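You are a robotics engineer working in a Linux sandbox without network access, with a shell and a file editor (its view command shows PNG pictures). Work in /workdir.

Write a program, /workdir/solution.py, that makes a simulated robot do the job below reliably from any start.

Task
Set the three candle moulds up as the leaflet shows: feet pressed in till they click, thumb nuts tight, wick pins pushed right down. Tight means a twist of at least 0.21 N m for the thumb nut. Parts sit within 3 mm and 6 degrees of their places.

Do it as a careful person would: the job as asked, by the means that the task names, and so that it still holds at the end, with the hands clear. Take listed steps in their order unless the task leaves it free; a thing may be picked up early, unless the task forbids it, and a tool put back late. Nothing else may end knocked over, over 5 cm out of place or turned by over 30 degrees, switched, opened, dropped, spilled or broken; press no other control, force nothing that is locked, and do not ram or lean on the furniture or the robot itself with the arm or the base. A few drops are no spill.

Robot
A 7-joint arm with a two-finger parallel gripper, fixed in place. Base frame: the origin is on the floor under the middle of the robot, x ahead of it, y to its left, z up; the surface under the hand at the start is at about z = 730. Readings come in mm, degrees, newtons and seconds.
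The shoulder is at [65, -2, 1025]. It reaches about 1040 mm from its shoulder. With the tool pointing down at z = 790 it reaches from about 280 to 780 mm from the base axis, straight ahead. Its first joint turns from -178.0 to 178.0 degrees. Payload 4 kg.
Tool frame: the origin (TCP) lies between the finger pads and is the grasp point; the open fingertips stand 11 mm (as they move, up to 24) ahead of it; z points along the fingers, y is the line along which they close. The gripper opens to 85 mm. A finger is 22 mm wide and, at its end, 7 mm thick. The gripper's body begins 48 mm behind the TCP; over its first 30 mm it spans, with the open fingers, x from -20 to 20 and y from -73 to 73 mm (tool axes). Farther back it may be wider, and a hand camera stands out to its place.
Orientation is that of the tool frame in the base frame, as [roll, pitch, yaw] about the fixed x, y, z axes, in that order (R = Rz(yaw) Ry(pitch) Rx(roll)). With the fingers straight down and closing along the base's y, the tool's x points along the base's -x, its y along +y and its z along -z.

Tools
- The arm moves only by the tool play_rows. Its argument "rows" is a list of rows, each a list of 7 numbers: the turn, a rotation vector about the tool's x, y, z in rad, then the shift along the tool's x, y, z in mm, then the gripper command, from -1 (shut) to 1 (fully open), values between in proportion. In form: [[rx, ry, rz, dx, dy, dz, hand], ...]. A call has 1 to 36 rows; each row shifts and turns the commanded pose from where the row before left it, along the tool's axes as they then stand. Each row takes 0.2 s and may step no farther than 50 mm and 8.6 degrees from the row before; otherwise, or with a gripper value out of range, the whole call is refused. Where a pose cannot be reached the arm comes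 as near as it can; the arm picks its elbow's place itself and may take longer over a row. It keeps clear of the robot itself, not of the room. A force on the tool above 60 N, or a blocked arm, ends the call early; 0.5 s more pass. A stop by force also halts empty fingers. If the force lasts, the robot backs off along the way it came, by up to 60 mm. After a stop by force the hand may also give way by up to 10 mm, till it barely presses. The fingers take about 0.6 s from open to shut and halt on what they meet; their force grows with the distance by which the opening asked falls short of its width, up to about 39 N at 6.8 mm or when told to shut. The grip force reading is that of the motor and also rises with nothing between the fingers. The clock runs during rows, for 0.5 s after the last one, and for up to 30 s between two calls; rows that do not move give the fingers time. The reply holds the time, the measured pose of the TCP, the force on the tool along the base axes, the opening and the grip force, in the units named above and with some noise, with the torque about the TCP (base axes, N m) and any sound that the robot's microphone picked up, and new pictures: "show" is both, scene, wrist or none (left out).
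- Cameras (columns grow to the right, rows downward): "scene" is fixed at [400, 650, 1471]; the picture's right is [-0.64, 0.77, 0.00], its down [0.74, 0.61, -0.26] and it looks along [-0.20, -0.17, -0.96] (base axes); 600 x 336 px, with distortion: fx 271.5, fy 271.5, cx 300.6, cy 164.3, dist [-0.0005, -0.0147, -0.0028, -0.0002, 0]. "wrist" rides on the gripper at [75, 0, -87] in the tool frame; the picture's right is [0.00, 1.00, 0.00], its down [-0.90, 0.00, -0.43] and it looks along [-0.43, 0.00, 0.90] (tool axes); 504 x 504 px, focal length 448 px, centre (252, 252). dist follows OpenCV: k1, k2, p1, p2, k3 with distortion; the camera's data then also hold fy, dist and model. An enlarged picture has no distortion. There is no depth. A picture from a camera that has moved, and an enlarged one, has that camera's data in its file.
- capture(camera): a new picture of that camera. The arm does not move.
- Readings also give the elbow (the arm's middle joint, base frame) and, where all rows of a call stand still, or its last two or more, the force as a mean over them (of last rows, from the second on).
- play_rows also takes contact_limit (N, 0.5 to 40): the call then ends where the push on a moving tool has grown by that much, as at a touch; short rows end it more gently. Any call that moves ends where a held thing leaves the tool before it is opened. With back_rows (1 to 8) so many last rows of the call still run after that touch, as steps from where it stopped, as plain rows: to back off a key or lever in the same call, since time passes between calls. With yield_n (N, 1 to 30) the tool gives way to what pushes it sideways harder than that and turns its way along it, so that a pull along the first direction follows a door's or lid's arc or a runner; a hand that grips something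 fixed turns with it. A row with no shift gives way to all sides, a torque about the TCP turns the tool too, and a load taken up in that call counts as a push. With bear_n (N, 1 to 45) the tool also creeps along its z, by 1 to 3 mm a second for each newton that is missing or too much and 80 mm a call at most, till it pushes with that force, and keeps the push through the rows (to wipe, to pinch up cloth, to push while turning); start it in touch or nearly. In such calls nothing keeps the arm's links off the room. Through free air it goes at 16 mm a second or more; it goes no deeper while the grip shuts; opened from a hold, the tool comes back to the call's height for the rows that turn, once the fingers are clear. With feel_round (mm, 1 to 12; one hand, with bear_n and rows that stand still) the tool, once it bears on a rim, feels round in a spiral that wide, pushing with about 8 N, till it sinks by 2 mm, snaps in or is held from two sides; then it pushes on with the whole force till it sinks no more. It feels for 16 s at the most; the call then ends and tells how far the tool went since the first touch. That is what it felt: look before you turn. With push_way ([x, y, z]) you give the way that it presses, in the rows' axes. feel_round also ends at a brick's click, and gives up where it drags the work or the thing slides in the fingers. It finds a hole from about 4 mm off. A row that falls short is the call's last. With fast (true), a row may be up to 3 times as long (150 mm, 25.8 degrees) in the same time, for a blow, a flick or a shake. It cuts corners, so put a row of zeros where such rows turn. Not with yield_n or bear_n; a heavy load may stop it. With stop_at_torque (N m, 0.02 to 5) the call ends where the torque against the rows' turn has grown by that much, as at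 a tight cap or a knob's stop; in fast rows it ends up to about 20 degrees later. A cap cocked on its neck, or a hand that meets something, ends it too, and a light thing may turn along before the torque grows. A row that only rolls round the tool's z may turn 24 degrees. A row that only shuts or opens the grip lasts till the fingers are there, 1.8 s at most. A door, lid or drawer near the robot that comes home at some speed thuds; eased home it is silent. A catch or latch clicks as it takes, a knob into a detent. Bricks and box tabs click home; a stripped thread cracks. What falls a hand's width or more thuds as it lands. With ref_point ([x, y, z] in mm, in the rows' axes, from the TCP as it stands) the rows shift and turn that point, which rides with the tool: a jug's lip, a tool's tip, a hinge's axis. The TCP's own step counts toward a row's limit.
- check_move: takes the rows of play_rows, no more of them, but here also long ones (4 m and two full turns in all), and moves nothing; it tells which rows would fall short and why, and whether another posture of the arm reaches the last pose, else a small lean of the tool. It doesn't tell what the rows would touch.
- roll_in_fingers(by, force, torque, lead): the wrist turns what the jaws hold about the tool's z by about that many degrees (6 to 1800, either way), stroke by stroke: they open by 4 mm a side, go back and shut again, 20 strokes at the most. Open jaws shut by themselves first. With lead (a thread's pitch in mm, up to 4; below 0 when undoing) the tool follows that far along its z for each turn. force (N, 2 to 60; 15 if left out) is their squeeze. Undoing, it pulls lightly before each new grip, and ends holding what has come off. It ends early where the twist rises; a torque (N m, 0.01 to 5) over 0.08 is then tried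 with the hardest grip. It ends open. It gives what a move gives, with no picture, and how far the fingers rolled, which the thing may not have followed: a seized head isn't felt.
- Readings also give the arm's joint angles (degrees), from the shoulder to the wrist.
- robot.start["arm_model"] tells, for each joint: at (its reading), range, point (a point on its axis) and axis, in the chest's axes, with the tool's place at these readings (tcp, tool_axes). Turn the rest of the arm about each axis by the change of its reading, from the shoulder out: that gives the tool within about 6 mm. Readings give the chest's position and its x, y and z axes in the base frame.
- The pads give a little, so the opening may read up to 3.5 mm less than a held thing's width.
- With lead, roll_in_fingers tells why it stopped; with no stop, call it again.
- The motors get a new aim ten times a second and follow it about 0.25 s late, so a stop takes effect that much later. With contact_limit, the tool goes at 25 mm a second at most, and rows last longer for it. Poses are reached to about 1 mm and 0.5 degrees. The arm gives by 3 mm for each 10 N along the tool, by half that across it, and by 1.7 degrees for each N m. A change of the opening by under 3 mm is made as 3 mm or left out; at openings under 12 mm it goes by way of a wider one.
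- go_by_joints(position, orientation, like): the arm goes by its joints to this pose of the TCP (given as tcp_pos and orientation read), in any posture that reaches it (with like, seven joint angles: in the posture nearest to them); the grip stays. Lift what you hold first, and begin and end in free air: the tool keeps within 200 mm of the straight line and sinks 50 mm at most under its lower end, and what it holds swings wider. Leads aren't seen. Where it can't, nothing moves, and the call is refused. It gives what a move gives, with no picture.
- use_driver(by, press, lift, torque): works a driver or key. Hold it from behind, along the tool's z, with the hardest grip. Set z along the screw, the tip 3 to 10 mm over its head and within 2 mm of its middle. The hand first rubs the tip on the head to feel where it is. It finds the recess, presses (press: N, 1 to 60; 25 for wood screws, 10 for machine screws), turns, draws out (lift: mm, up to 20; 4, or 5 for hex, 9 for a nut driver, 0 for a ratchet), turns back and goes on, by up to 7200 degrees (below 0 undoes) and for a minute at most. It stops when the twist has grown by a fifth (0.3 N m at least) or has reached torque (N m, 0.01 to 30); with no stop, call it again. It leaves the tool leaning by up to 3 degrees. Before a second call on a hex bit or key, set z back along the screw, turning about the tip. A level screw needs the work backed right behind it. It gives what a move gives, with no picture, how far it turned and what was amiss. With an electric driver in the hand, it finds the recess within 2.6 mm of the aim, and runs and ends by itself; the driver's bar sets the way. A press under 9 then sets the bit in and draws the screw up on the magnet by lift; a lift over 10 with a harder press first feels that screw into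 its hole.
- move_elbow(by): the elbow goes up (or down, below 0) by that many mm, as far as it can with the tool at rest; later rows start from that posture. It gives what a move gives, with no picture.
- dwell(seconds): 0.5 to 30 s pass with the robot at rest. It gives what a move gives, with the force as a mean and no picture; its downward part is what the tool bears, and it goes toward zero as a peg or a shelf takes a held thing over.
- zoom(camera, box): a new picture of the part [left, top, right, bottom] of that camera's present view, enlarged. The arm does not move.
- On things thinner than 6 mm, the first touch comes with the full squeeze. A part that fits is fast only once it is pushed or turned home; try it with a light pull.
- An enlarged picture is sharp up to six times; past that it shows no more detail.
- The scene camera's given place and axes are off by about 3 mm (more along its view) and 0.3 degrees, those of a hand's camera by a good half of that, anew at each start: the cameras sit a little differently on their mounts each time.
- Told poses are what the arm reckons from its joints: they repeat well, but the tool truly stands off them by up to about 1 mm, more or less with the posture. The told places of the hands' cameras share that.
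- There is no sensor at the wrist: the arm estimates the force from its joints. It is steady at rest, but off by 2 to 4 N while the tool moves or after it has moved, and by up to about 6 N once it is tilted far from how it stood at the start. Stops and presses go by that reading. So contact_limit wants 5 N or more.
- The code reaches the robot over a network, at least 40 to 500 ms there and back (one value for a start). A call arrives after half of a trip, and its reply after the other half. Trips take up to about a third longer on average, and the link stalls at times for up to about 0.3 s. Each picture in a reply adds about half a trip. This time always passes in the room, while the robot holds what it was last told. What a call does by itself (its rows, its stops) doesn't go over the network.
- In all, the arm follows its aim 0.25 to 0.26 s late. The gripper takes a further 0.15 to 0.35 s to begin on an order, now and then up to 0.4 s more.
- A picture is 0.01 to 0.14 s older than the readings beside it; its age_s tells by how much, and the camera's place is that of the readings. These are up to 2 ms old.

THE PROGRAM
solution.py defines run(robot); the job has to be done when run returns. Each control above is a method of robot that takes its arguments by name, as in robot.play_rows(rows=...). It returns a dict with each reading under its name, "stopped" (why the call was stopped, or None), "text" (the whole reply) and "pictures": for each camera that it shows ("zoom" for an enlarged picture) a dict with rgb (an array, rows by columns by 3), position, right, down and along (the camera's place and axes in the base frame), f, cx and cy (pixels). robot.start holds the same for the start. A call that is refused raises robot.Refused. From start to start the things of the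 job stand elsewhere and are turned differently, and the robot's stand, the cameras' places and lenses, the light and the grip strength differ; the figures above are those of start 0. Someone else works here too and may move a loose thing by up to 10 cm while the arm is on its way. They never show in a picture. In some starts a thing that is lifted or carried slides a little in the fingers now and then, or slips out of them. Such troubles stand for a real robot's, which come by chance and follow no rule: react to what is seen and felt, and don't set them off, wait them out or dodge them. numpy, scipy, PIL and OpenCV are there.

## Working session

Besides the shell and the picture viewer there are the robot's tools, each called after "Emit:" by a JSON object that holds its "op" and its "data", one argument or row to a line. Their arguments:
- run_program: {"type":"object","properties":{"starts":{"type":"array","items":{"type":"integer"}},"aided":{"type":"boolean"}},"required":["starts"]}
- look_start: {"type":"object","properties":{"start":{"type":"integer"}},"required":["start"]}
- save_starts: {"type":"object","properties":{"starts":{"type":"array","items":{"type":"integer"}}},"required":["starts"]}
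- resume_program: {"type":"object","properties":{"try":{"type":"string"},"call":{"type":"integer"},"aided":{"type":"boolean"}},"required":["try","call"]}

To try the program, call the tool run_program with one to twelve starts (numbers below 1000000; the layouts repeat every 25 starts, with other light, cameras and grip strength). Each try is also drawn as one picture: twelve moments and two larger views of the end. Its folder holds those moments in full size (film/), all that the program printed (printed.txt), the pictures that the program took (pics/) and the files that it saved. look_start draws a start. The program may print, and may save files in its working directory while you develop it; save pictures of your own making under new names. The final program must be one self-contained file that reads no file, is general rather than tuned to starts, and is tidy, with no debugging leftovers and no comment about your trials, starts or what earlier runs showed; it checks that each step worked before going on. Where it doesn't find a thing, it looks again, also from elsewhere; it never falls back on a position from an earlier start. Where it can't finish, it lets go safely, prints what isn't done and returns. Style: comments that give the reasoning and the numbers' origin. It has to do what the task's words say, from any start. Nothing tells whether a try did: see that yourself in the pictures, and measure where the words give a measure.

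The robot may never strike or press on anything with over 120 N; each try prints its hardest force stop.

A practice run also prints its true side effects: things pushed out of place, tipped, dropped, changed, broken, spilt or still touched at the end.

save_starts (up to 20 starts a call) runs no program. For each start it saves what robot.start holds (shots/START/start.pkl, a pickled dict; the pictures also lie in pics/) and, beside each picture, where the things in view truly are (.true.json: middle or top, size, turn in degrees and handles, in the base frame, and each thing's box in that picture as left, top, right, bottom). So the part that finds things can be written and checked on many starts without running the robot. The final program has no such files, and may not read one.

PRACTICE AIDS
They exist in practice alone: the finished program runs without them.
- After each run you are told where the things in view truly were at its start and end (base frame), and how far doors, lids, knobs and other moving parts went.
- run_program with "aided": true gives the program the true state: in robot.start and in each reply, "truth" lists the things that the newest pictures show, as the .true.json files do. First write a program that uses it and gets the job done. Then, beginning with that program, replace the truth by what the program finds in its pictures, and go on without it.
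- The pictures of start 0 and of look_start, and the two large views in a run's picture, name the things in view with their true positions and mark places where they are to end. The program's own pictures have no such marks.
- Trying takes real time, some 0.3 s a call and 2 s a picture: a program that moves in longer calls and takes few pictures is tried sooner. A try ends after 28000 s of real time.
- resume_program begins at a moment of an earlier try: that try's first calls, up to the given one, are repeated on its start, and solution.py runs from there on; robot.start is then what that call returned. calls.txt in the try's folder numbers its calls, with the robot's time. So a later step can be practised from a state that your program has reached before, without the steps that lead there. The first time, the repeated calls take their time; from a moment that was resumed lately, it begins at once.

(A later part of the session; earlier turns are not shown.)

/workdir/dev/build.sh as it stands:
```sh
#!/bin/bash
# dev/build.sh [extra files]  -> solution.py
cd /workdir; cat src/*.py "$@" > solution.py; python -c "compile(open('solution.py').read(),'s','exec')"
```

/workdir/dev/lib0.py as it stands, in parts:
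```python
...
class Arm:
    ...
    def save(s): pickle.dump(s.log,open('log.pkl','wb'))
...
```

```bash
cd /workdir && export OMP_NUM_THREADS=1 OPENBLAS_NUM_THREADS=1; A=$(ls runs | grep -E '^035'); B=$(ls runs | grep -E '^029' | grep -v 140); (python tmp/d3.py $A > tmp/o1.txt 2>&1 &) ; timeout 560 python tmp/d3.py $B > tmp/o2.txt 2>&1; sleep 10; cat tmp/o1.txt tmp/o2.txt
```

```text
start129 rof0.85 wip0.80(0.79) wip0.79(0.76) wip0.76 thn0.79 thn0.80 sif0.84 sqf0.83 brb0.96 rot0.79 sit0.85 sqt0.89(0.15) 11s 15023 15023
start140 rof0.90 wip0.78(0.76) wip0.76(0.62) wip0.63(0.41) thn0.70(0.68) thn0.68(0.39) sif0.82 sqf0.80 brb0.91<<23 rot0.73 sit0.76 sqt0.79 44s 15954 15954
start150 rof0.88 wip0.81(0.80) wip0.80(0.80) wip0.80 thn0.77 thn0.80 sif0.81 sqf0.84 brb0.92 rot0.88 sit0.85 sqt0.75 11s 15116 15116
start151 rof0.85 wip0.78(0.76) wip0.76(0.75) wip0.75 thn0.73 thn0.83 sif0.88 sqf0.84 brb0.95 rot0.76 sit0.86(0.29) sqt0.78 15s 15011 15011
start152 rof0.86 wip0.81(0.80) wip0.80(0.76) wip0.76 thn0.78 thn0.79 sif0.83 sqf0.84 brb0.97 rot0.81 sit0.83 sqt0.92(0.36) 15s 14999 14999
start153 rof0.89 wip0.83(0.82) wip0.82(0.74) wip0.74 thn0.85 thn0.78 sif0.89 sqf0.78 brb0.94 rot0.83 sit0.82 sqt0.88 10s 14909 14909
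start155 rof0.91 wip0.81(0.80) wip0.80(0.80) wip0.80 thn0.81 thn0.81 sif0.88 sqf0.79 brb0.95 rot0.84 sit0.82 sqt0.79(0.34) 14s 15062 15062
start156 rof0.83 wip0.81(0.79) wip0.79(0.73) wip0.73 thn0.74 thn0.75 sif0.84 sqf0.85 brb0.93 rot0.84 sit0.82 sqt0.72 12s 15234 15234
start158 rof0.90 wip0.79(0.75) wip0.75(0.74) wip0.74 thn0.80 thn0.82 sif0.82 sqf0.85 brb0.95 rot0.81 sit0.89 sqt0.84 13s 14864 14864
start110 rof0.91 wip0.80(0.75) wip0.75(0.71) wip0.71 thn0.86 thn0.80 sif0.87 sqf0.86 brb0.94 rot0.82 sit0.82 sqt0.84 11s 14896 14896
start116 rof0.87 wip0.80(0.78) wip0.78(0.69) wip0.69 thn0.82 thn0.74 sif0.87 sqf0.87 brb0.93 rot0.81 sit0.79 sqt0.92 11s 14740 14740
start117 rof0.82 wip0.76(0.75) wip0.75(0.75) wip0.75 thn0.77 thn0.79 sif0.85 sqf0.73 brb0.95 rot0.65(0.53) sit0.86(0.45) sqt0.78 23s 15076 15076
start119 rof0.87 wip0.80(0.79) wip0.79(0.78) wip0.78 thn0.80 thn0.84 sif0.81 sqf0.84 brb0.95 rot0.85 sit0.81 sqt0.84 12s 15797 15797
start121 rof0.85 wip0.80(0.77) wip0.77(0.76) wip0.76 thn0.81 thn0.83 sif0.91 sqf0.76 brb0.95 rot0.84 sit0.82(0.32) sqt0.82 16s 15281 15282
start123 rof0.85 wip0.79(0.77) wip0.77(0.71) wip0.71 thn0.79 thn0.78 sif0.83 sqf0.74 brb0.91 rot0.76 sit0.71 sqt0.81 11s 15000 15000
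start124 rof0.85 wip0.81(0.79) wip0.79(0.71) wip0.71 thn0.83 thn0.78 sif0.89 sqf0.86 brb0.96 rot0.86 sit0.86(0.36) sqt0.85 15s 14746 14747
start129 rof0.85 wip0.78(0.78) wip0.78(0.75) wip0.75 thn0.82 thn0.80 sif0.84 sqf0.82 brb0.94 rot0.81 sit0.84 sqt0.91(0.58) 17s 15000 15000
start132 rof0.83 wip0.76(0.75) wip0.75(0.75) wip0.75 thn0.79 thn0.80 sif0.85 sqf0.85 brb0.91 rot0.81 sit0.84 sqt0.82 11s 15031 15031
start136 rof0.88 wip0.78(0.76) wip0.76(0.73) wip0.73 thn0.74 thn0.78 sif0.81 sqf0.83 brb0.96 rot0.79 sit0.79 sqt0.75 12s 15437 15437
start137 rof0.87 wip0.80(0.79) wip0.79(0.77) wip0.77 thn0.75 thn0.79 sif0.88 sqf0.82 brb0.88 rot0.77 sit0.80(0.28) sqt0.83 12s 15328 15328
```

```bash
cd /workdir && dev/build.sh dev/hooks.py && wc -l solution.py
```

```text
1984 solution.py
```

Emit:
{"op": "run_program", "data": {
  "starts": [152,140,202,211,213,218,222,227,232,237,242,249]
}}

```text
start 152: the program ran to its end; ended at 1346 s after 590 calls; force stops 0; side effects: none; picture: runs/043_start152/film.png
truly, at the start (base frame, mm): square mould tube middle [340.0, 17.0, 751.0], turned -162.0 degrees; wick pin middle [554.0, 430.0, 799.0], turned -90.0 degrees; round mould tube middle [419.0, 169.0, 779.0], turned 166.0 degrees; wick pin middle [554.0, 371.0, 799.0], turned -90.0 degrees; six-sided mould tube middle [257.0, 309.0, 779.0], turned -74.0 degrees; wick pin middle [554.0, 309.0, 799.0], turned -90.0 degrees; wick bridge middle [348.0, 370.0, 746.0], turned -90.0 degrees; square mould foot middle [442.0, 557.0, 753.0], turned -54.0 degrees; round mould foot middle [443.0, 652.0, 753.0], turned -156.0 degrees; six-sided mould foot middle [360.0, 643.0, 753.0], turned -107.0 degrees; thumb nut middle [242.0, 466.0, 742.0], turned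 -110.0 degrees; thumb nut middle [259.0, 216.0, 747.0], turned -90.0 degrees; mould base plate middle [450.0, 370.0, 809.0], turned -90.0 degrees; candle mould board middle [420.0, 370.0, 754.0], turned -90.0 degrees
truly, at the end (base frame, mm): square mould tube middle [451.0, 445.0, 808.0], turned 180.0 degrees; wick pin middle [451.0, 370.0, 822.0], turned 68.0 degrees; round mould tube middle [451.0, 369.0, 808.0], turned -127.0 degrees; wick pin middle [452.0, 444.0, 822.0], turned -90.0 degrees; six-sided mould tube middle [451.0, 294.0, 808.0], turned -30.0 degrees; wick pin middle [451.0, 294.0, 822.0], turned -71.0 degrees; wick bridge middle [451.0, 369.0, 855.0], turned -90.0 degrees; square mould foot middle [451.0, 445.0, 765.0], turned -90.0 degrees; round mould foot middle [450.0, 370.0, 765.0], turned -114.0 degrees; six-sided mould foot middle [450.0, 295.0, 765.0], turned 29.0 degrees; thumb nut middle [450.0, 246.0, 870.0], turned 164.0 degrees; thumb nut middle [451.0, 494.0, 870.0], turned -37.0 degrees; mould base plate middle [450.0, 370.0, 809.0], turned -90.0 degrees; candle mould board middle [420.0, 370.0, 754.0], turned -90.0 degrees; candle mould leaflet middle [768.0, 379.0, 863.0], turned -85.0 degrees; candle tin lid middle [680.0, 110.0, 737.0], turned -90.0 degrees
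The moulds are set up.

start 140: the program ran to its end; ended at 1326 s after 561 calls; force stops 0; side effects: none; picture: runs/043_start140/film.png
truly, at the start (base frame, mm): square mould tube middle [372.0, 194.0, 779.0], turned 81.0 degrees; wick pin middle [654.0, 380.0, 799.0], turned -90.0 degrees; round mould tube middle [446.0, 83.0, 779.0], turned -30.0 degrees; wick pin middle [654.0, 321.0, 799.0], turned -90.0 degrees; six-sided mould tube middle [557.0, 99.0, 779.0], turned -75.0 degrees; wick pin middle [654.0, 259.0, 799.0], turned -90.0 degrees; wick bridge middle [448.0, 320.0, 746.0], turned -90.0 degrees; square mould foot middle [491.0, 512.0, 753.0], turned 147.0 degrees; round mould foot middle [630.0, 545.0, 753.0], turned -90.0 degrees; six-sided mould foot middle [441.0, 599.0, 753.0], turned 121.0 degrees; thumb nut middle [384.0, 463.0, 747.0], turned -64.0 degrees; thumb nut middle [355.0, 269.0, 747.0], turned -146.0 degrees; mould base plate middle [550.0, 320.0, 809.0], turned -90.0 degrees; candle mould board middle [520.0, 320.0, 754.0], turned -90.0 degrees
truly, at the end (base frame, mm): square mould tube middle [551.0, 395.0, 808.0], turned 90.0 degrees; wick pin middle [551.0, 319.0, 822.0], turned 160.0 degrees; round mould tube middle [551.0, 320.0, 808.0], turned 64.0 degrees; wick pin middle [550.0, 395.0, 822.0], turned -71.0 degrees; six-sided mould tube middle [551.0, 245.0, 808.0], turned -30.0 degrees; wick pin middle [550.0, 245.0, 822.0], turned 61.0 degrees; wick bridge middle [550.0, 319.0, 855.0], turned -90.0 degrees; square mould foot middle [551.0, 395.0, 765.0], turned 91.0 degrees; round mould foot middle [551.0, 320.0, 765.0], turned -39.0 degrees; six-sided mould foot middle [550.0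, 245.0, 765.0], turned -90.0 degrees; thumb nut middle [550.0, 196.0, 870.0], turned -172.0 degrees; thumb nut middle [551.0, 444.0, 870.0], turned -101.0 degrees; mould base plate middle [551.0, 320.0, 809.0], turned -90.0 degrees; candle mould board middle [520.0, 320.0, 754.0], turned -90.0 degrees; candle mould leaflet middle [814.0, 369.0, 863.0], turned -89.0 degrees; candle tin lid middle [780.0, 60.0, 737.0], turned -90.0 degrees
The moulds are set up.

start 202: the program ran to its end; ended at 1190 s after 579 calls; force stops 0; side effects: none; picture: runs/043_start202/film.png
truly, at the start (base frame, mm): square mould tube middle [340.0, 17.0, 751.0], turned -162.0 degrees; wick pin middle [554.0, 430.0, 799.0], turned -90.0 degrees; round mould tube middle [419.0, 169.0, 779.0], turned 166.0 degrees; wick pin middle [554.0, 371.0, 799.0], turned -90.0 degrees; six-sided mould tube middle [257.0, 309.0, 779.0], turned -74.0 degrees; wick pin middle [554.0, 309.0, 799.0], turned -90.0 degrees; wick bridge middle [348.0, 370.0, 746.0], turned -90.0 degrees; square mould foot middle [442.0, 557.0, 753.0], turned -54.0 degrees; round mould foot middle [443.0, 652.0, 753.0], turned -156.0 degrees; six-sided mould foot middle [360.0, 643.0, 753.0], turned -107.0 degrees; thumb nut middle [242.0, 466.0, 742.0], turned -110.0 degrees; thumb nut middle [259.0, 216.0, 747.0], turned -90.0 degrees; mould base plate middle [450.0, 370.0, 809.0], turned -90.0 degrees; candle mould board middle [420.0, 370.0, 754.0], turned -90.0 degrees; candle tin lid middle [680.0, 110.0, 737.0], turned -90.0 degrees
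truly, at the end (base frame, mm): square mould tube middle [451.0, 445.0, 808.0], turned -180.0 degrees; wick pin middle [451.0, 370.0, 822.0], turned -89.0 degrees; round mould tube middle [450.0, 370.0, 808.0], turned -129.0 degrees; wick pin middle [451.0, 446.0, 822.0], turned -86.0 degrees; six-sided mould tube middle [450.0, 295.0, 808.0], turned -30.0 degrees; wick pin middle [450.0, 296.0, 822.0], turned -71.0 degrees; wick bridge middle [451.0, 370.0, 855.0], turned -90.0 degrees; square mould foot middle [451.0, 445.0, 765.0], turned -90.0 degrees; round mould foot middle [451.0, 370.0, 765.0], turned -113.0 degrees; six-sided mould foot middle [450.0, 295.0, 765.0], turned 30.0 degrees; thumb nut middle [450.0, 246.0, 870.0], turned 165.0 degrees; thumb nut middle [451.0, 494.0, 870.0], turned -39.0 degrees; mould base plate middle [451.0, 370.0, 809.0], turned -90.0 degrees; candle mould board middle [420.0, 370.0, 754.0], turned -90.0 degrees; candle mould leaflet middle [768.0, 379.0, 863.0], turned -85.0 degrees; candle tin lid middle [680.0, 110.0, 737.0], turned -90.0 degrees
The moulds are set up.

start 211: the program ran to its end; ended at 6 s after 5 calls; force stops 0; side effects: none; picture: runs/043_start211/film.png
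truly, at the start (base frame, mm): square mould tube middle [531.0, 86.0, 779.0], turned -61.0 degrees; wick pin middle [554.0, 430.0, 799.0], turned -90.0 degrees; round mould tube middle [276.0, 209.0, 779.0], turned -161.0 degrees; wick pin middle [554.0, 371.0, 799.0], turned -90.0 degrees; six-sided mould tube middle [267.0, 112.0, 779.0], turned -145.0 degrees; wick pin middle [554.0, 309.0, 799.0], turned -90.0 degrees; wick bridge middle [354.0, 201.0, 746.0], turned 85.0 degrees; square mould foot middle [437.0, 634.0, 753.0], turned 31.0 degrees; round mould foot middle [554.0, 606.0, 753.0], turned -91.0 degrees; six-sided mould foot middle [253.0, 626.0, 753.0], turned 134.0 degrees; thumb nut middle [259.0, 462.0, 747.0], turned 2.0 degrees; thumb nut middle [242.0, 305.0, 742.0], turned 4.0 degrees
truly, at the end (base frame, mm): square mould tube middle [531.0, 86.0, 779.0], turned -61.0 degrees; wick pin middle [554.0, 430.0, 799.0], turned -90.0 degrees; round mould tube middle [276.0, 209.0, 779.0], turned -161.0 degrees; wick pin middle [554.0, 371.0, 799.0], turned -90.0 degrees; six-sided mould tube middle [267.0, 112.0, 779.0], turned -145.0 degrees; wick pin middle [554.0, 309.0, 799.0], turned -90.0 degrees; wick bridge middle [354.0, 201.0, 746.0], turned 85.0 degrees; square mould foot middle [437.0, 634.0, 753.0], turned 31.0 degrees; round mould foot middle [554.0, 606.0, 753.0], turned -91.0 degrees; six-sided mould foot middle [253.0, 626.0, 753.0], turned 134.0 degrees; thumb nut middle [259.0, 462.0, 747.0], turned 2.0 degrees; thumb nut middle [242.0, 305.0, 742.0], turned 4.0 degrees
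Trouble: stopped in row 7: the arm was blocked (arm near the robot's body); the commanded pose is now the measured one.
Trouble: stopped in row 4: the arm was blocked (arm near the robot's body); the commanded pose is now the measured one.
Not done. Still left: 1 square foot to fit, 1 round foot to fit, 1 six-sided foot to fit, 1 square tube to fit, 1 round tube to fit, 1 six-sided tube to fit, 1 bridge to fit, 2 thumb nuts to fit, 3 wick pins to fit, the thumb nuts to tighten.

start 213: the program ran to its end; ended at 1236 s after 578 calls; force stops 0; side effects: none; picture: runs/043_start213/film.png
truly, at the start (base frame, mm): square mould tube middle [367.0, 218.0, 779.0], turned 148.0 degrees; wick pin middle [604.0, 480.0, 799.0], turned -90.0 degrees; round mould tube middle [378.0, 134.0, 779.0], turned 45.0 degrees; wick pin middle [604.0, 421.0, 799.0], turned -90.0 degrees; six-sided mould tube middle [510.0, 228.0, 779.0], turned -70.0 degrees; wick pin middle [604.0, 359.0, 799.0], turned -90.0 degrees; wick bridge middle [398.0, 420.0, 746.0], turned -90.0 degrees; square mould foot middle [337.0, 551.0, 753.0], turned 4.0 degrees; round mould foot middle [497.0, 700.0, 753.0], turned -137.0 degrees; six-sided mould foot middle [411.0, 722.0, 750.0], turned -105.0 degrees; thumb nut middle [335.0, 490.0, 747.0], turned -90.0 degrees; thumb nut middle [305.0, 319.0, 747.0], turned 25.0 degrees; candle mould board middle [470.0, 420.0, 754.0], turned -90.0 degrees; mould base plate middle [500.0, 420.0, 809.0], turned -90.0 degrees
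truly, at the end (base frame, mm): square mould tube middle [501.0, 495.0, 808.0], turned 180.0 degrees; wick pin middle [500.0, 494.0, 822.0], turned -45.0 degrees; round mould tube middle [501.0, 420.0, 808.0], turned 134.0 degrees; wick pin middle [501.0, 419.0, 822.0], turned 111.0 degrees; six-sided mould tube middle [500.0, 345.0, 808.0], turned 90.0 degrees; wick pin middle [500.0, 345.0, 822.0], turned 44.0 degrees; wick bridge middle [500.0, 419.0, 855.0], turned -90.0 degrees; square mould foot middle [501.0, 495.0, 765.0], turned 0.0 degrees; round mould foot middle [500.0, 420.0, 765.0], turned 0.0 degrees; six-sided mould foot middle [500.0, 345.0, 765.0], turned 90.0 degrees; thumb nut middle [501.0, 544.0, 870.0], turned 114.0 degrees; thumb nut middle [500.0, 296.0, 870.0], turned 52.0 degrees; mould base plate middle [500.0, 420.0, 809.0], turned -90.0 degrees; candle mould board middle [470.0, 420.0, 754.0], turned -90.0 degrees; candle mould leaflet middle [779.0, 453.0, 863.0], turned -94.0 degrees; candle tin lid middle [730.0, 160.0, 737.0], turned -90.0 degrees
The moulds are set up.

start 218: the program ran to its end; ended at 1316 s after 602 calls; force stops 0; side effects: none; picture: runs/043_start218/film.png
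truly, at the start (base frame, mm): square mould tube middle [608.0, 229.0, 779.0], turned 3.0 degrees; wick pin middle [604.0, 480.0, 799.0], turned -90.0 degrees; round mould tube middle [391.0, 297.0, 779.0], turned -172.0 degrees; wick pin middle [604.0, 421.0, 799.0], turned -90.0 degrees; six-sided mould tube middle [330.0, 111.0, 775.0], turned -147.0 degrees; wick pin middle [604.0, 359.0, 799.0], turned -90.0 degrees; wick bridge middle [290.0, 346.0, 742.0], turned -90.0 degrees; square mould foot middle [345.0, 722.0, 751.0], turned -33.0 degrees; round mould foot middle [329.0, 546.0, 753.0], turned 89.0 degrees; six-sided mould foot middle [400.0, 436.0, 753.0], turned -83.0 degrees; thumb nut middle [394.0, 508.0, 747.0], turned 140.0 degrees; thumb nut middle [335.0, 350.0, 747.0], turned -90.0 degrees; leaf cloth middle [634.0, -12.0, 751.0], its own corners [[535.0, 0.0, 740.0], [623.0, 21.0, 731.0], [789.0, 51.0, 740.0], [634.0, -122.0, 732.0]], 28% lying open; candle tin lid middle [730.0, 160.0, 737.0], turned -90.0 degrees
truly, at the end (base frame, mm): square mould tube middle [500.0, 495.0, 808.0], turned 90.0 degrees; wick pin middle [501.0, 419.0, 822.0], turned 179.0 degrees; round mould tube middle [500.0, 420.0, 808.0], turned -123.0 degrees; wick pin middle [501.0, 495.0, 822.0], turned -90.0 degrees; six-sided mould tube middle [500.0, 345.0, 808.0], turned -150.0 degrees; wick pin middle [501.0, 345.0, 822.0], turned 0.0 degrees; wick bridge middle [501.0, 419.0, 855.0], turned -90.0 degrees; square mould foot middle [501.0, 495.0, 765.0], turned 90.0 degrees; round mould foot middle [500.0, 420.0, 765.0], turned 89.0 degrees; six-sided mould foot middle [500.0, 345.0, 765.0], turned -90.0 degrees; thumb nut middle [500.0, 296.0, 870.0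], turned 23.0 degrees; thumb nut middle [501.0, 544.0, 870.0], turned -7.0 degrees; mould base plate middle [500.0, 420.0, 809.0], turned -90.0 degrees; candle mould board middle [470.0, 420.0, 754.0], turned -90.0 degrees; candle mould leaflet middle [767.0, 467.0, 863.0], turned -86.0 degrees; candle tin lid middle [730.0, 160.0, 737.0], turned -90.0 degrees
The moulds are set up.

start 222: the program ran to its end; ended at 1424 s after 652 calls; force stops 0; side effects: none; picture: runs/043_start222/film.png
truly, at the start (base frame, mm): square mould tube middle [634.0, -187.0, 779.0], turned -144.0 degrees; wick pin middle [704.0, 130.0, 799.0], turned -90.0 degrees; round mould tube middle [612.0, -117.0, 779.0], turned -81.0 degrees; wick pin middle [704.0, 71.0, 799.0], turned -90.0 degrees; six-sided mould tube middle [394.0, -231.0, 774.0], turned -164.0 degrees; wick pin middle [704.0, 9.0, 799.0], turned -90.0 degrees; wick bridge middle [507.0, 24.0, 746.0], turned -80.0 degrees; square mould foot middle [410.0, 67.0, 753.0], turned -138.0 degrees; round mould foot middle [591.0, 368.0, 751.0], turned -88.0 degrees; six-sided mould foot middle [392.0, 334.0, 751.0], turned -42.0 degrees; thumb nut middle [390.0, 220.0, 741.0], turned 177.0 degrees; thumb nut middle [437.0, -35.0, 747.0], turned -45.0 degrees; mould base plate middle [600.0, 70.0, 809.0], turned -90.0 degrees; candle mould board middle [570.0, 70.0, 754.0], turned -90.0 degrees
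truly, at the end (base frame, mm): square mould tube middle [601.0, 145.0, 808.0], turned 0.0 degrees; wick pin middle [601.0, 145.0, 822.0], turned -90.0 degrees; round mould tube middle [601.0, 70.0, 808.0], turned -58.0 degrees; wick pin middle [601.0, -5.0, 822.0], turned -159.0 degrees; six-sided mould tube middle [601.0, -5.0, 808.0], turned -150.0 degrees; wick pin middle [601.0, 71.0, 822.0], turned -46.0 degrees; wick bridge middle [601.0, 70.0, 855.0], turned 90.0 degrees; square mould foot middle [601.0, 145.0, 765.0], turned -90.0 degrees; round mould foot middle [601.0, 70.0, 765.0], turned -66.0 degrees; six-sided mould foot middle [601.0, -5.0, 765.0], turned 31.0 degrees; thumb nut middle [600.0, -54.0, 870.0], turned 59.0 degrees; thumb nut middle [601.0, 194.0, 870.0], turned -18.0 degrees; mould base plate middle [601.0, 70.0, 809.0], turned -90.0 degrees; candle mould board middle [570.0, 70.0, 754.0], turned -90.0 degrees; candle mould leaflet middle [895.0, 135.0, 863.0], turned -83.0 degrees; candle tin lid middle [830.0, -190.0, 737.0], turned -90.0 degrees
Trouble: the six-sided tube slipped out.
Trouble: the wick pin doesn't go in.
The moulds are set up.

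start 227: the program ran to its end; ended at 9 s after 5 calls; force stops 0; side effects: none; picture: runs/043_start227/film.png
truly, at the start (base frame, mm): square mould tube middle [340.0, 17.0, 751.0], turned -162.0 degrees; wick pin middle [554.0, 430.0, 799.0], turned -90.0 degrees; round mould tube middle [419.0, 169.0, 779.0], turned 166.0 degrees; wick pin middle [554.0, 371.0, 799.0], turned -90.0 degrees; six-sided mould tube middle [257.0, 309.0, 779.0], turned -74.0 degrees; wick pin middle [554.0, 309.0, 799.0], turned -90.0 degrees; wick bridge middle [348.0, 370.0, 746.0], turned -90.0 degrees; square mould foot middle [442.0, 557.0, 753.0], turned -54.0 degrees; round mould foot middle [443.0, 652.0, 753.0], turned -156.0 degrees; six-sided mould foot middle [360.0, 643.0, 753.0], turned -107.0 degrees; thumb nut middle [242.0, 466.0, 742.0], turned -110.0 degrees; thumb nut middle [259.0, 216.0, 747.0], turned -90.0 degrees
truly, at the end (base frame, mm): square mould tube middle [340.0, 17.0, 751.0], turned -162.0 degrees; wick pin middle [554.0, 430.0, 799.0], turned -90.0 degrees; round mould tube middle [419.0, 169.0, 779.0], turned 166.0 degrees; wick pin middle [554.0, 371.0, 799.0], turned -90.0 degrees; six-sided mould tube middle [257.0, 309.0, 779.0], turned -74.0 degrees; wick pin middle [554.0, 309.0, 799.0], turned -90.0 degrees; wick bridge middle [348.0, 370.0, 746.0], turned -90.0 degrees; square mould foot middle [442.0, 557.0, 753.0], turned -54.0 degrees; round mould foot middle [443.0, 652.0, 753.0], turned -156.0 degrees; six-sided mould foot middle [360.0, 643.0, 753.0], turned -107.0 degrees; thumb nut middle [242.0, 466.0, 742.0], turned -110.0 degrees; thumb nut middle [259.0, 216.0, 747.0], turned -90.0 degrees
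Trouble: stopped in row 14: the arm was blocked (arm near the robot's body); the commanded pose is now the measured one.
Trouble: stopped in row 5: the arm was blocked (arm near the robot's body); the commanded pose is now the measured one.
Not done. Still left: 1 square foot to fit, 1 round foot to fit, 1 six-sided foot to fit, 1 square tube to fit, 1 round tube to fit, 1 six-sided tube to fit, 1 bridge to fit, 2 thumb nuts to fit, 3 wick pins to fit, the thumb nuts to tighten.

start 232: the program ran to its end; ended at 1313 s after 577 calls; force stops 0; side effects: none; picture: runs/043_start232/film.png
truly, at the start (base frame, mm): square mould tube middle [615.0, 161.0, 779.0], turned -41.0 degrees; wick pin middle [604.0, 430.0, 799.0], turned -90.0 degrees; round mould tube middle [538.0, 143.0, 779.0], turned 94.0 degrees; wick pin middle [604.0, 371.0, 799.0], turned -90.0 degrees; six-sided mould tube middle [474.0, 97.0, 779.0], turned 87.0 degrees; wick pin middle [604.0, 309.0, 799.0], turned -90.0 degrees; wick bridge middle [398.0, 370.0, 746.0], turned -90.0 degrees; square mould foot middle [594.0, 612.0, 753.0], turned 46.0 degrees; round mould foot middle [471.0, 671.0, 751.0], turned -156.0 degrees; six-sided mould foot middle [383.0, 601.0, 753.0], turned -149.0 degrees; thumb nut middle [335.0, 440.0, 747.0], turned -90.0 degrees; thumb nut middle [313.0, 280.0, 747.0], turned -73.0 degrees; candle mould board middle [470.0, 370.0, 754.0], turned -90.0 degrees; mould base plate middle [500.0, 370.0, 809.0], turned -90.0 degrees
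truly, at the end (base frame, mm): square mould tube middle [501.0, 445.0, 808.0], turned 0.0 degrees; wick pin middle [501.0, 445.0, 822.0], turned -88.0 degrees; round mould tube middle [501.0, 370.0, 808.0], turned 156.0 degrees; wick pin middle [501.0, 369.0, 822.0], turned 47.0 degrees; six-sided mould tube middle [501.0, 295.0, 808.0], turned 150.0 degrees; wick pin middle [501.0, 295.0, 822.0], turned 64.0 degrees; wick bridge middle [501.0, 370.0, 855.0], turned -90.0 degrees; square mould foot middle [501.0, 445.0, 765.0], turned 90.0 degrees; round mould foot middle [501.0, 370.0, 765.0], turned 150.0 degrees; six-sided mould foot middle [500.0, 295.0, 765.0], turned 150.0 degrees; thumb nut middle [501.0, 494.0, 870.0], turned -39.0 degrees; thumb nut middle [500.0, 246.0, 870.0], turned -62.0 degrees; mould base plate middle [501.0, 370.0, 809.0], turned -90.0 degrees; candle mould board middle [470.0, 370.0, 754.0], turned -90.0 degrees; candle mould leaflet middle [805.0, 389.0, 863.0], turned -95.0 degrees; candle tin lid middle [730.0, 110.0, 737.0], turned -90.0 degrees
The moulds are set up.

start 237: the program ran to its end; ended at 1262 s after 548 calls; force stops 0; side effects: none; picture: runs/043_start237/film.png
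truly, at the start (base frame, mm): square mould tube middle [533.0, 154.0, 779.0], turned 37.0 degrees; wick pin middle [554.0, 480.0, 799.0], turned -90.0 degrees; round mould tube middle [289.0, 434.0, 779.0], turned -176.0 degrees; wick pin middle [554.0, 421.0, 799.0], turned -90.0 degrees; six-sided mould tube middle [326.0, 231.0, 779.0], turned 129.0 degrees; wick pin middle [554.0, 359.0, 799.0], turned -90.0 degrees; wick bridge middle [352.0, 438.0, 746.0], turned 85.0 degrees; square mould foot middle [451.0, 667.0, 753.0], turned -13.0 degrees; round mould foot middle [560.0, 650.0, 753.0], turned -15.0 degrees; six-sided mould foot middle [273.0, 641.0, 753.0], turned -62.0 degrees; thumb nut middle [296.0, 520.0, 747.0], turned 151.0 degrees; thumb nut middle [252.0, 332.0, 747.0], turned 75.0 degrees; mould base plate middle [450.0, 420.0, 809.0], turned -90.0 degrees; candle mould board middle [420.0, 420.0, 754.0], turned -90.0 degrees; candle mould leaflet middle [758.0, 436.0, 863.0], turned -81.0 degrees; candle tin lid middle [680.0, 160.0, 737.0], turned -90.0 degrees
truly, at the end (base frame, mm): square mould tube middle [450.0, 495.0, 808.0], turned 90.0 degrees; wick pin middle [554.0, 480.0, 799.0], turned -90.0 degrees; round mould tube middle [348.0, 436.0, 793.0], turned -155.0 degrees; wick pin middle [554.0, 421.0, 799.0], turned -90.0 degrees; six-sided mould tube middle [450.0, 345.0, 808.0], turned -150.0 degrees; wick pin middle [554.0, 359.0, 799.0], turned -90.0 degrees; wick bridge middle [352.0, 438.0, 746.0], turned 85.0 degrees; square mould foot middle [450.0, 495.0, 765.0], turned -1.0 degrees; round mould foot middle [450.0, 420.0, 765.0], turned 120.0 degrees; six-sided mould foot middle [450.0, 345.0, 765.0], turned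 -150.0 degrees; thumb nut middle [296.0, 520.0, 747.0], turned 151.0 degrees; thumb nut middle [252.0, 332.0, 747.0], turned 75.0 degrees; candle mould leaflet middle [758.0, 436.0, 863.0], turned -81.0 degrees; mould base plate middle [450.0, 420.0, 809.0], turned -90.0 degrees; candle mould board middle [420.0, 420.0, 754.0], turned -90.0 degrees; candle tin lid middle [680.0, 160.0, 737.0], turned -90.0 degrees
Trouble: the round tube slipped out.
Trouble: there is no room to take the round tube.
Trouble: there is no room to take the round tube.
Trouble: there is no room to take the round tube.
Trouble: there is no room to take the round tube.
Trouble: there is no room to take the round tube.
Trouble: there is no room to take the round tube.
Trouble: there is no room to take the round tube.
Not done. Still left: 1 round tube to fit, 1 bridge to fit, 2 thumb nuts to fit, 3 wick pins to fit, the thumb nuts to tighten.

start 242: the program ran to its end; ended at 1169 s after 559 calls; force stops 0; side effects: none; picture: runs/043_start242/film.png
truly, at the start (base frame, mm): square mould tube middle [696.0, -108.0, 779.0], turned -81.0 degrees; wick pin middle [704.0, 130.0, 799.0], turned -90.0 degrees; round mould tube middle [472.0, -129.0, 779.0], turned -57.0 degrees; wick pin middle [704.0, 71.0, 799.0], turned -90.0 degrees; six-sided mould tube middle [778.0, -184.0, 763.0], turned 101.0 degrees; wick pin middle [704.0, 9.0, 799.0], turned -90.0 degrees; wick bridge middle [498.0, 70.0, 746.0], turned -90.0 degrees; square mould foot middle [551.0, 251.0, 753.0], turned 171.0 degrees; round mould foot middle [415.0, 262.0, 753.0], turned 35.0 degrees; six-sided mould foot middle [457.0, 346.0, 753.0], turned 82.0 degrees; thumb nut middle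 [422.0, 144.0, 747.0], turned -74.0 degrees; thumb nut middle [421.0, -2.0, 747.0], turned 28.0 degrees; candle mould board middle [570.0, 70.0, 754.0], turned -90.0 degrees; mould base plate middle [600.0, 70.0, 809.0], turned -90.0 degrees
truly, at the end (base frame, mm): square mould tube middle [600.0, 145.0, 808.0], turned 0.0 degrees; wick pin middle [599.0, 145.0, 822.0], turned -70.0 degrees; round mould tube middle [600.0, 70.0, 808.0], turned -155.0 degrees; wick pin middle [600.0, -6.0, 822.0], turned -66.0 degrees; six-sided mould tube middle [600.0, -5.0, 808.0], turned -90.0 degrees; wick pin middle [600.0, 70.0, 822.0], turned -53.0 degrees; wick bridge middle [600.0, 70.0, 855.0], turned 90.0 degrees; square mould foot middle [600.0, 145.0, 765.0], turned 180.0 degrees; round mould foot middle [600.0, 70.0, 765.0], turned 80.0 degrees; six-sided mould foot middle [600.0, -5.0, 765.0], turned -30.0 degrees; thumb nut middle [600.0, 194.0, 870.0], turned -110.0 degrees; thumb nut middle [600.0, -54.0, 870.0], turned -56.0 degrees; mould base plate middle [600.0, 70.0, 809.0], turned -90.0 degrees; candle mould board middle [570.0, 70.0, 754.0], turned -90.0 degrees; candle mould leaflet middle [891.0, 96.0, 863.0], turned -93.0 degrees; candle tin lid middle [830.0, -190.0, 737.0], turned -90.0 degrees
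The moulds are set up.

start 249: the program ran to its end; ended at 1262 s after 607 calls; force stops 0; side effects: none; picture: runs/043_start249/film.png
truly, at the start (base frame, mm): square mould tube middle [544.0, 105.0, 779.0], turned 126.0 degrees; wick pin middle [604.0, 380.0, 799.0], turned -90.0 degrees; round mould tube middle [345.0, 137.0, 779.0], turned 54.0 degrees; wick pin middle [604.0, 321.0, 799.0], turned -90.0 degrees; six-sided mould tube middle [490.0, -17.0, 754.0], turned -157.0 degrees; wick pin middle [604.0, 259.0, 799.0], turned -90.0 degrees; wick bridge middle [398.0, 320.0, 746.0], turned -90.0 degrees; square mould foot middle [476.0, 506.0, 753.0], turned 52.0 degrees; round mould foot middle [630.0, 561.0, 753.0], turned 173.0 degrees; six-sided mould foot middle [347.0, 598.0, 753.0], turned -97.0 degrees; thumb nut middle [347.0, 498.0, 747.0], turned -15.0 degrees; thumb nut middle [335.0, 250.0, 747.0], turned -90.0 degrees; leaf cloth middle [634.0, -112.0, 751.0], its own corners [[535.0, -100.0, 740.0], [623.0, -79.0, 731.0], [789.0, -49.0, 740.0], [634.0, -222.0, 732.0]], 28% lying open; candle tin lid middle [730.0, 60.0, 737.0], turned -90.0 degrees
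truly, at the end (base frame, mm): square mould tube middle [501.0, 395.0, 808.0], turned -90.0 degrees; wick pin middle [501.0, 321.0, 822.0], turned 45.0 degrees; round mould tube middle [500.0, 321.0, 808.0], turned 147.0 degrees; wick pin middle [500.0, 396.0, 822.0], turned -68.0 degrees; six-sided mould tube middle [500.0, 245.0, 808.0], turned -90.0 degrees; wick pin middle [501.0, 246.0, 822.0], turned 67.0 degrees; wick bridge middle [501.0, 320.0, 855.0], turned -90.0 degrees; square mould foot middle [500.0, 395.0, 765.0], turned -179.0 degrees; round mould foot middle [500.0, 320.0, 765.0], turned -91.0 degrees; six-sided mould foot middle [500.0, 245.0, 765.0], turned -150.0 degrees; thumb nut middle [500.0, 196.0, 870.0], turned 19.0 degrees; thumb nut middle [501.0, 444.0, 870.0], turned -36.0 degrees; mould base plate middle [500.0, 320.0, 809.0], turned -90.0 degrees; candle mould board middle [470.0, 320.0, 754.0], turned -90.0 degrees; candle mould leaflet middle [804.0, 342.0, 863.0], turned -83.0 degrees; candle tin lid middle [730.0, 60.0, 737.0], turned -90.0 degrees
The moulds are set up.
```

```bash
cd /workdir && for s in 211 227; do echo == $s; cat runs/043_start$s/log.txt; cat runs/043_start$s/arm.txt | cut -c1-260; cat runs/043_start$s/calls.txt | cut -c1-200; done; for d in runs/043_*; do head -1 $d/arm.txt | cut -c1-200; done
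```

```text
== 211
   2      3      * play_rows {} [82.0, 397.5, 1077.8] F [0.2, -0.6, -1.7] w 85.1 ['stops so far: 1', "stopped in row 7: the arm was blocked (arm near the robot's body); the commanded pose is now the measured one"]
   3      4      * play_rows {} [81.9, 397.4, 1077.9] F [0.3, -0.8, -1.8] w 85.1 ['stops so far: 1']
   4      6      * play_rows {} [81.1, 398.9, 1077.5] F [1.3, 0.1, 0.3] w 85.1 ['stops so far: 2', "stopped in row 4: the arm was blocked (arm near the robot's body); the commanded pose is now the measured one"]
   5      6      * play_rows {} [81.1, 398.9, 1077.6] F [1.3, 0.0, 0.1] w 85.1 ['stops so far: 2']
1 play_rows 1 1.3 [94.1, 364.1, 1075.7] [180.0, 0.0, -180.0] [0.0, -0.2, 0.0] [0.01, 0.02, -0.01] 85.1 [84.0, 7.7, -0.4, 92.6, 0.0, 79.6, 95.6] None
2 play_rows 18 3.3 [82.0, 397.5, 1077.8] [174.4, -2.6, 158.6] [0.2, -0.6, -1.7] [0.07, 0.02, 0.0] 85.1 [85.7, 7.7, -0.4, 92.7, -0.8, 73.6, 72.6] stopped in row 7: the arm was blocked (arm near the robot's body); the commanded pose is now the measured one
3 play_rows 1 4.2 [81.9, 397.4, 1077.9] [174.5, -2.6, 158.7] [0.3, -0.8, -1.8] [0.08, 0.04, 0.0] 85.1 [85.7, 7.6, -0.4, 92.7, -0.8, 73.6, 72.7] None
4 play_rows 15 5.5 [81.1, 398.9, 1077.5] [174.2, -3.0, 158.0] [1.3, 0.1, 0.3] [-0.26, 0.13, -0.02] 85.1 [85.4, 7.6, -0.6, 92.8, -1.0, 73.1, 72.1] stopped in row 4: the arm was blocked (arm near the robot's body); the commanded pose is now the measured one
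5 play_rows 1 6.4 [81.1, 398.9, 1077.6] [174.2, -3.0, 158.0] [1.3, 0.0, 0.1] [-0.24, 0.12, -0.01] 85.1 [85.4, 7.6, -0.6, 92.8, -1.0, 73.1, 72.1] None
1 1.3 s play_rows
2 3.3 s play_rows
3 4.2 s play_rows
4 5.5 s play_rows
5 6.4 s play_rows
== 227
   2      5      * play_rows {} [45.2, 472.2, 1100.1] F [0.1, 0.9, -0.5] w 85.2 ['stops so far: 1', "stopped in row 14: the arm was blocked (arm near the robot's body); the commanded pose is now the measured one"]
   3      6      * play_rows {} [45.2, 472.2, 1100.1] F [0.0, 0.8, -0.5] w 85.2 ['stops so far: 1']
   4      8      * play_rows {} [44.1, 482.4, 1104.9] F [-0.4, 0.7, 0.0] w 85.2 ['stops so far: 2', "stopped in row 5: the arm was blocked (arm near the robot's body); the commanded pose is now the measured one"]
   5      8      * play_rows {} [44.1, 482.3, 1104.9] F [-0.5, 0.7, 0.1] w 85.2 ['stops so far: 2']
1 play_rows 1 1.0 [51.5, 372.7, 1079.4] [179.9, 0.0, 180.0] [0.0, -0.1, -0.1] [0.01, 0.0, -0.02] 85.2 [91.0, 8.5, -0.1, 91.0, 0.0, 80.4, 88.9] None
2 play_rows 18 4.6 [45.2, 472.2, 1100.1] [173.6, -19.8, 110.5] [0.1, 0.9, -0.5] [-0.33, 0.0, 0.08] 85.2 [94.2, 7.1, 3.2, 92.6, -0.9, 59.6, 18.6] stopped in row 14: the arm was blocked (arm near the robot's body); the commanded pose is now the measured one
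3 play_rows 1 5.7 [45.2, 472.2, 1100.1] [173.6, -19.8, 110.5] [0.0, 0.8, -0.5] [-0.3, 0.0, 0.08] 85.2 [94.2, 7.1, 3.2, 92.6, -0.9, 59.6, 18.6] None
4 play_rows 8 7.5 [44.1, 482.4, 1104.9] [176.2, -22.8, 102.0] [-0.4, 0.7, 0.0] [-0.38, 0.05, -0.01] 85.2 [94.4, 7.0, 3.3, 92.7, -1.0, 57.3, 10.5] stopped in row 5: the arm was blocked (arm near the robot's body); the commanded pose is now the measured one
5 play_rows 1 8.5 [44.1, 482.3, 1104.9] [176.2, -22.7, 102.0] [-0.5, 0.7, 0.1] [-0.38, 0.04, -0.02] 85.2 [94.4, 7.0, 3.3, 92.7, -1.1, 57.3, 10.5] None
1 1.0 s play_rows
2 4.6 s play_rows
3 5.7 s play_rows
4 7.5 s play_rows
5 8.5 s play_rows
1 play_rows 3 1.4 [428.2, 173.2, 1070.5] [180.0, 0.0, 180.0] [1.1, -0.2, -1.8] [-0.12, 0.11, -0.06] 85.2 [-4.3, 17.4, -40.0, 85.6, 11.2, 81.1, 143.8] None
1 play_rows 1 0.9 [223.0, 361.7, 1103.1] [180.0, 0.0, -179.9] [0.0, 0.0, -0.1] [0.0, 0.0, -0.01] 85.3 [63.4, 11.5, -2.7, 83.0, 0.6, 85.5, 113.9] None
1 play_rows 1 1.3 [418.4, 190.3, 1091.4] [-179.9, 0.1, -180.0] [-0.1, -0.1, 0.2] [0.0, -0.01, 0.01] 85.1 [4.5, 15.4, -31.5, 82.6, 8.1, 84.3, 144.1] None
1 play_rows 1 1.3 [94.1, 364.1, 1075.7] [180.0, 0.0, -180.0] [0.0, -0.2, 0.0] [0.01, 0.02, -0.01] 85.1 [84.0, 7.7, -0.4, 92.6, 0.0, 79.6, 95.6] None
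1 play_rows 1 1.3 [279.1, 365.1, 1070.1] [180.0, 0.0, -180.0] [0.6, 0.0, -1.0] [-0.02, 0.17, 0.11] 85.2 [55.8, 16.1, -4.2, 83.0, 1.1, 81.0, 120.0] None
1 play_rows 2 1.1 [459.8, 7.2, 1070.5] [179.9, 0.1, -180.0] [1.6, -1.3, 0.1] [0.3, 0.23, -0.11] 85.2 [-46.8, 45.5, -99.6, 86.4, 45.5, 99.3, 132.6] None
1 play_rows 1 0.9 [453.6, 75.6, 1070.8] [180.0, 0.1, -180.0] [-0.8, 1.3, -0.9] [-0.26, -0.17, -0.12] 85.1 [-33.3, 23.7, -65.2, 86.3, 21.6, 83.6, 147.6] None
1 play_rows 1 1.0 [51.5, 372.7, 1079.4] [179.9, 0.0, 180.0] [0.0, -0.1, -0.1] [0.01, 0.0, -0.02] 85.2 [91.0, 8.5, -0.1, 91.0, 0.0, 80.4, 88.9] None
1 play_rows 3 1.3 [188.0, 419.1, 1070.4] [180.0, -0.1, 180.0] [-0.4, -1.5, -0.5] [0.27, -0.08, 0.12] 85.1 [72.3, 17.6, -0.7, 80.8, 0.2, 81.6, 107.0] None
1 play_rows 3 1.2 [389.5, 339.3, 1071.2] [179.9, 0.0, -180.0] [-1.3, -1.3, -1.9] [0.38, -0.26, -0.04] 85.2 [50.1, 22.2, 7.0, 74.0, -2.7, 83.9, 136.5] None
1 play_rows 4 1.6 [339.6, 309.8, 1070.8] [180.0, 0.1, 179.9] [-0.6, -0.3, -0.8] [-0.07, -0.03, 0.13] 85.2 [47.5, 14.7, -0.5, 84.7, 0.2, 80.5, 132.0] None
1 play_rows 1 1.4 [477.0, -63.7, 1084.8] [-180.0, 0.0, -180.0] [-0.1, 0.0, -0.1] [0.01, -0.02, -0.01] 85.2 [14.6, 16.0, 32.1, 82.5, -8.4, 83.9, -162.6] None
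```

View /workdir/runs/043_start211/film.png

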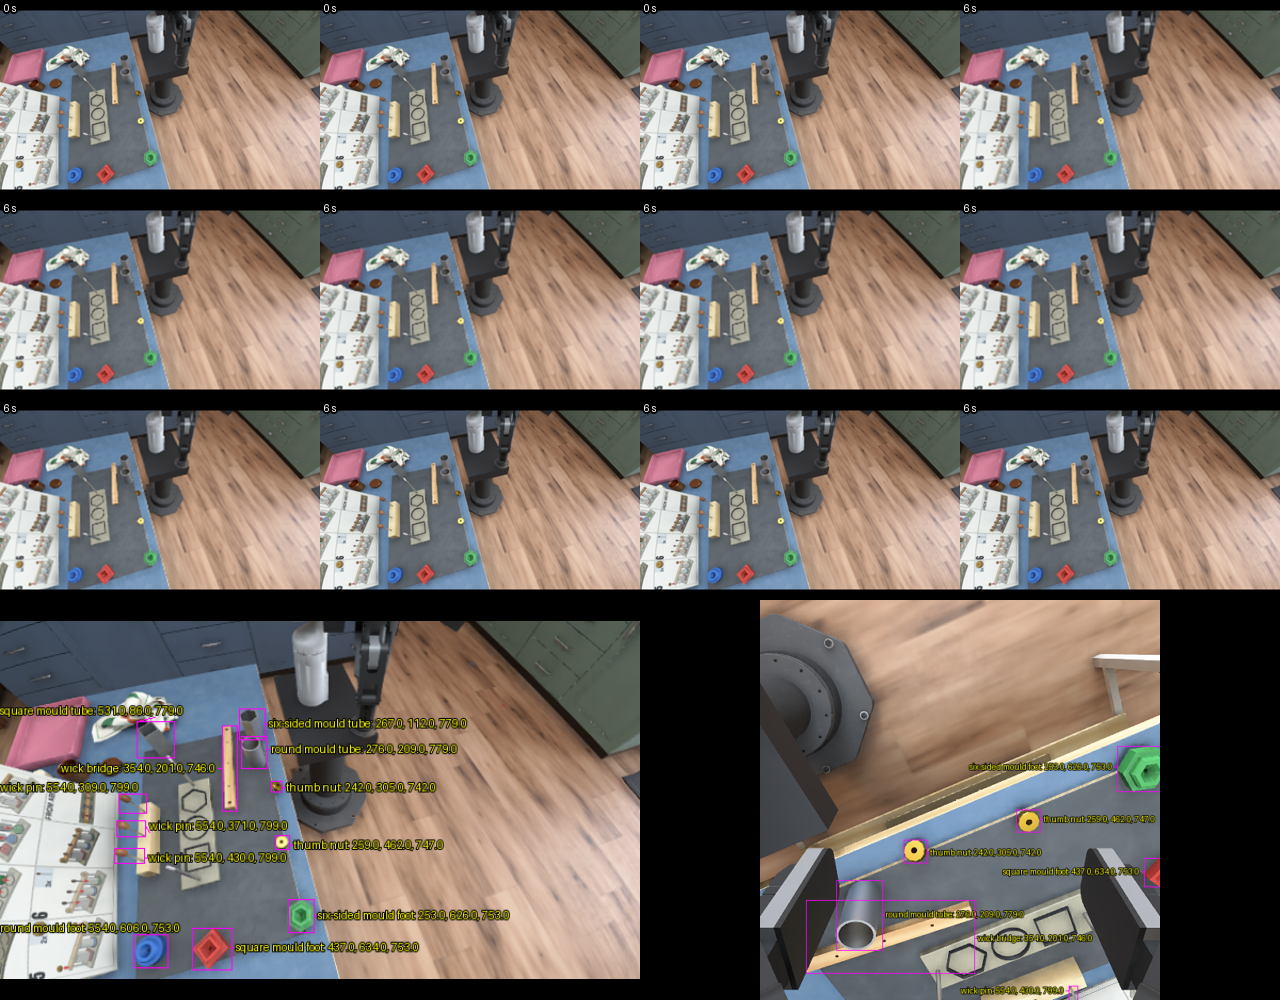

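```bash
cd /workdir && ls runs/043_start211 runs/043_start211/film runs/043_start211/pics; cat tmp/jj.py; python tmp/jj.py 043; python - <<'E'
from PIL import Image
import glob
a=[Image.open(sorted(glob.glob(f'/workdir/runs/043_start{s}/pics/*'+k+'.png'))[0]).convert('RGB') for s in (211,227) for k in ('scene','wrist')]
W=Image.new('RGB',(1104+200,1008))
W.paste(a[0].resize((800,448)),(0,0));W.paste(a[1],(800,0));W.paste(a[2].resize((800,448)),(0,504));W.paste(a[3],(800,504));W.save('/workdir/tmp/a.png')
E
```

```text
runs/043_start211:
arm.txt
calls.txt
film
film.png
log.txt
pics
printed.txt
solution.py

runs/043_start211/film:
00_0s.png
01_0s.png
02_0s.png
03_6s.png
04_6s.png
05_6s.png
06_6s.png
07_6s.png
08_6s.png
09_6s.png
10_6s.png
11_6s.png

runs/043_start211/pics:
000_scene.json
000_scene.png
000_wrist.json
000_wrist.png
import re,sys,glob
import numpy as np
for d in sorted(sum([glob.glob(f'runs/{a}*') for a in sys.argv[1:]],[])):
    try: L=open(d+'/arm.txt').readlines()
    except: continue
    J=[];N=[]
    for l in L:
        m=re.match(r'(\d+) (\w+) (\d+) (\S+) (\[.*?\]) (\[.*?\]) (\[.*?\]) (\[.*?\]) (\S+) (\[.*?\]) (.*)',l)
        J.append(eval(m[10])); N.append(int(m[1]))
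    J=np.array(J)
    print(d[5:],'j3',J[:,2].min(),J[:,2].max(),'j5',J[:,4].min(),J[:,4].max(),'j6',J[:,5].min(),J[:,5].max(),'j7',J[:,6].min(),J[:,6].max(), 'gbj' if any('go_by' in l for l in L) else '', 'short' if 'out of reach' in open(d+'/log.txt').read() else '')
043_start140 j3 -41.3 49.2 j5 -33.2 31.0 j6 26.9 95.0 j7 -175.3 143.8  
043_start152 j3 -28.6 66.9 j5 -52.7 47.9 j6 13.5 88.4 j7 -175.5 131.2  
043_start202 j3 -41.2 68.2 j5 -41.1 56.7 j6 13.9 88.7 j7 -175.5 144.1  
043_start211 j3 -0.6 -0.4 j5 -1.0 0.0 j6 73.1 79.6 j7 72.1 95.6  
043_start213 j3 -19.6 55.3 j5 -50.2 14.9 j6 26.4 99.1 j7 -111.6 132.1  
043_start218 j3 -99.6 9.5 j5 -16.1 72.8 j6 22.8 99.6 j7 -139.3 132.6  
043_start222 j3 -65.2 23.7 j5 -29.4 50.9 j6 12.6 91.2 j7 -126.4 147.6  
043_start227 j3 -0.1 3.3 j5 -1.1 0.0 j6 57.3 80.4 j7 10.5 88.9  
043_start232 j3 -19.6 83.9 j5 -64.9 15.2 j6 23.2 96.0 j7 -175.8 161.3  
043_start237 j3 -11.3 70.5 j5 -56.1 18.3 j6 32.1 83.9 j7 -105.3 136.5  
043_start242 j3 -16.0 96.3 j5 -145.0 21.8 j6 21.9 99.4 j7 -173.4 139.3  
043_start249 j3 -59.9 52.8 j5 -32.5 67.0 j6 22.3 88.8 j7 -175.2 116.2  
```

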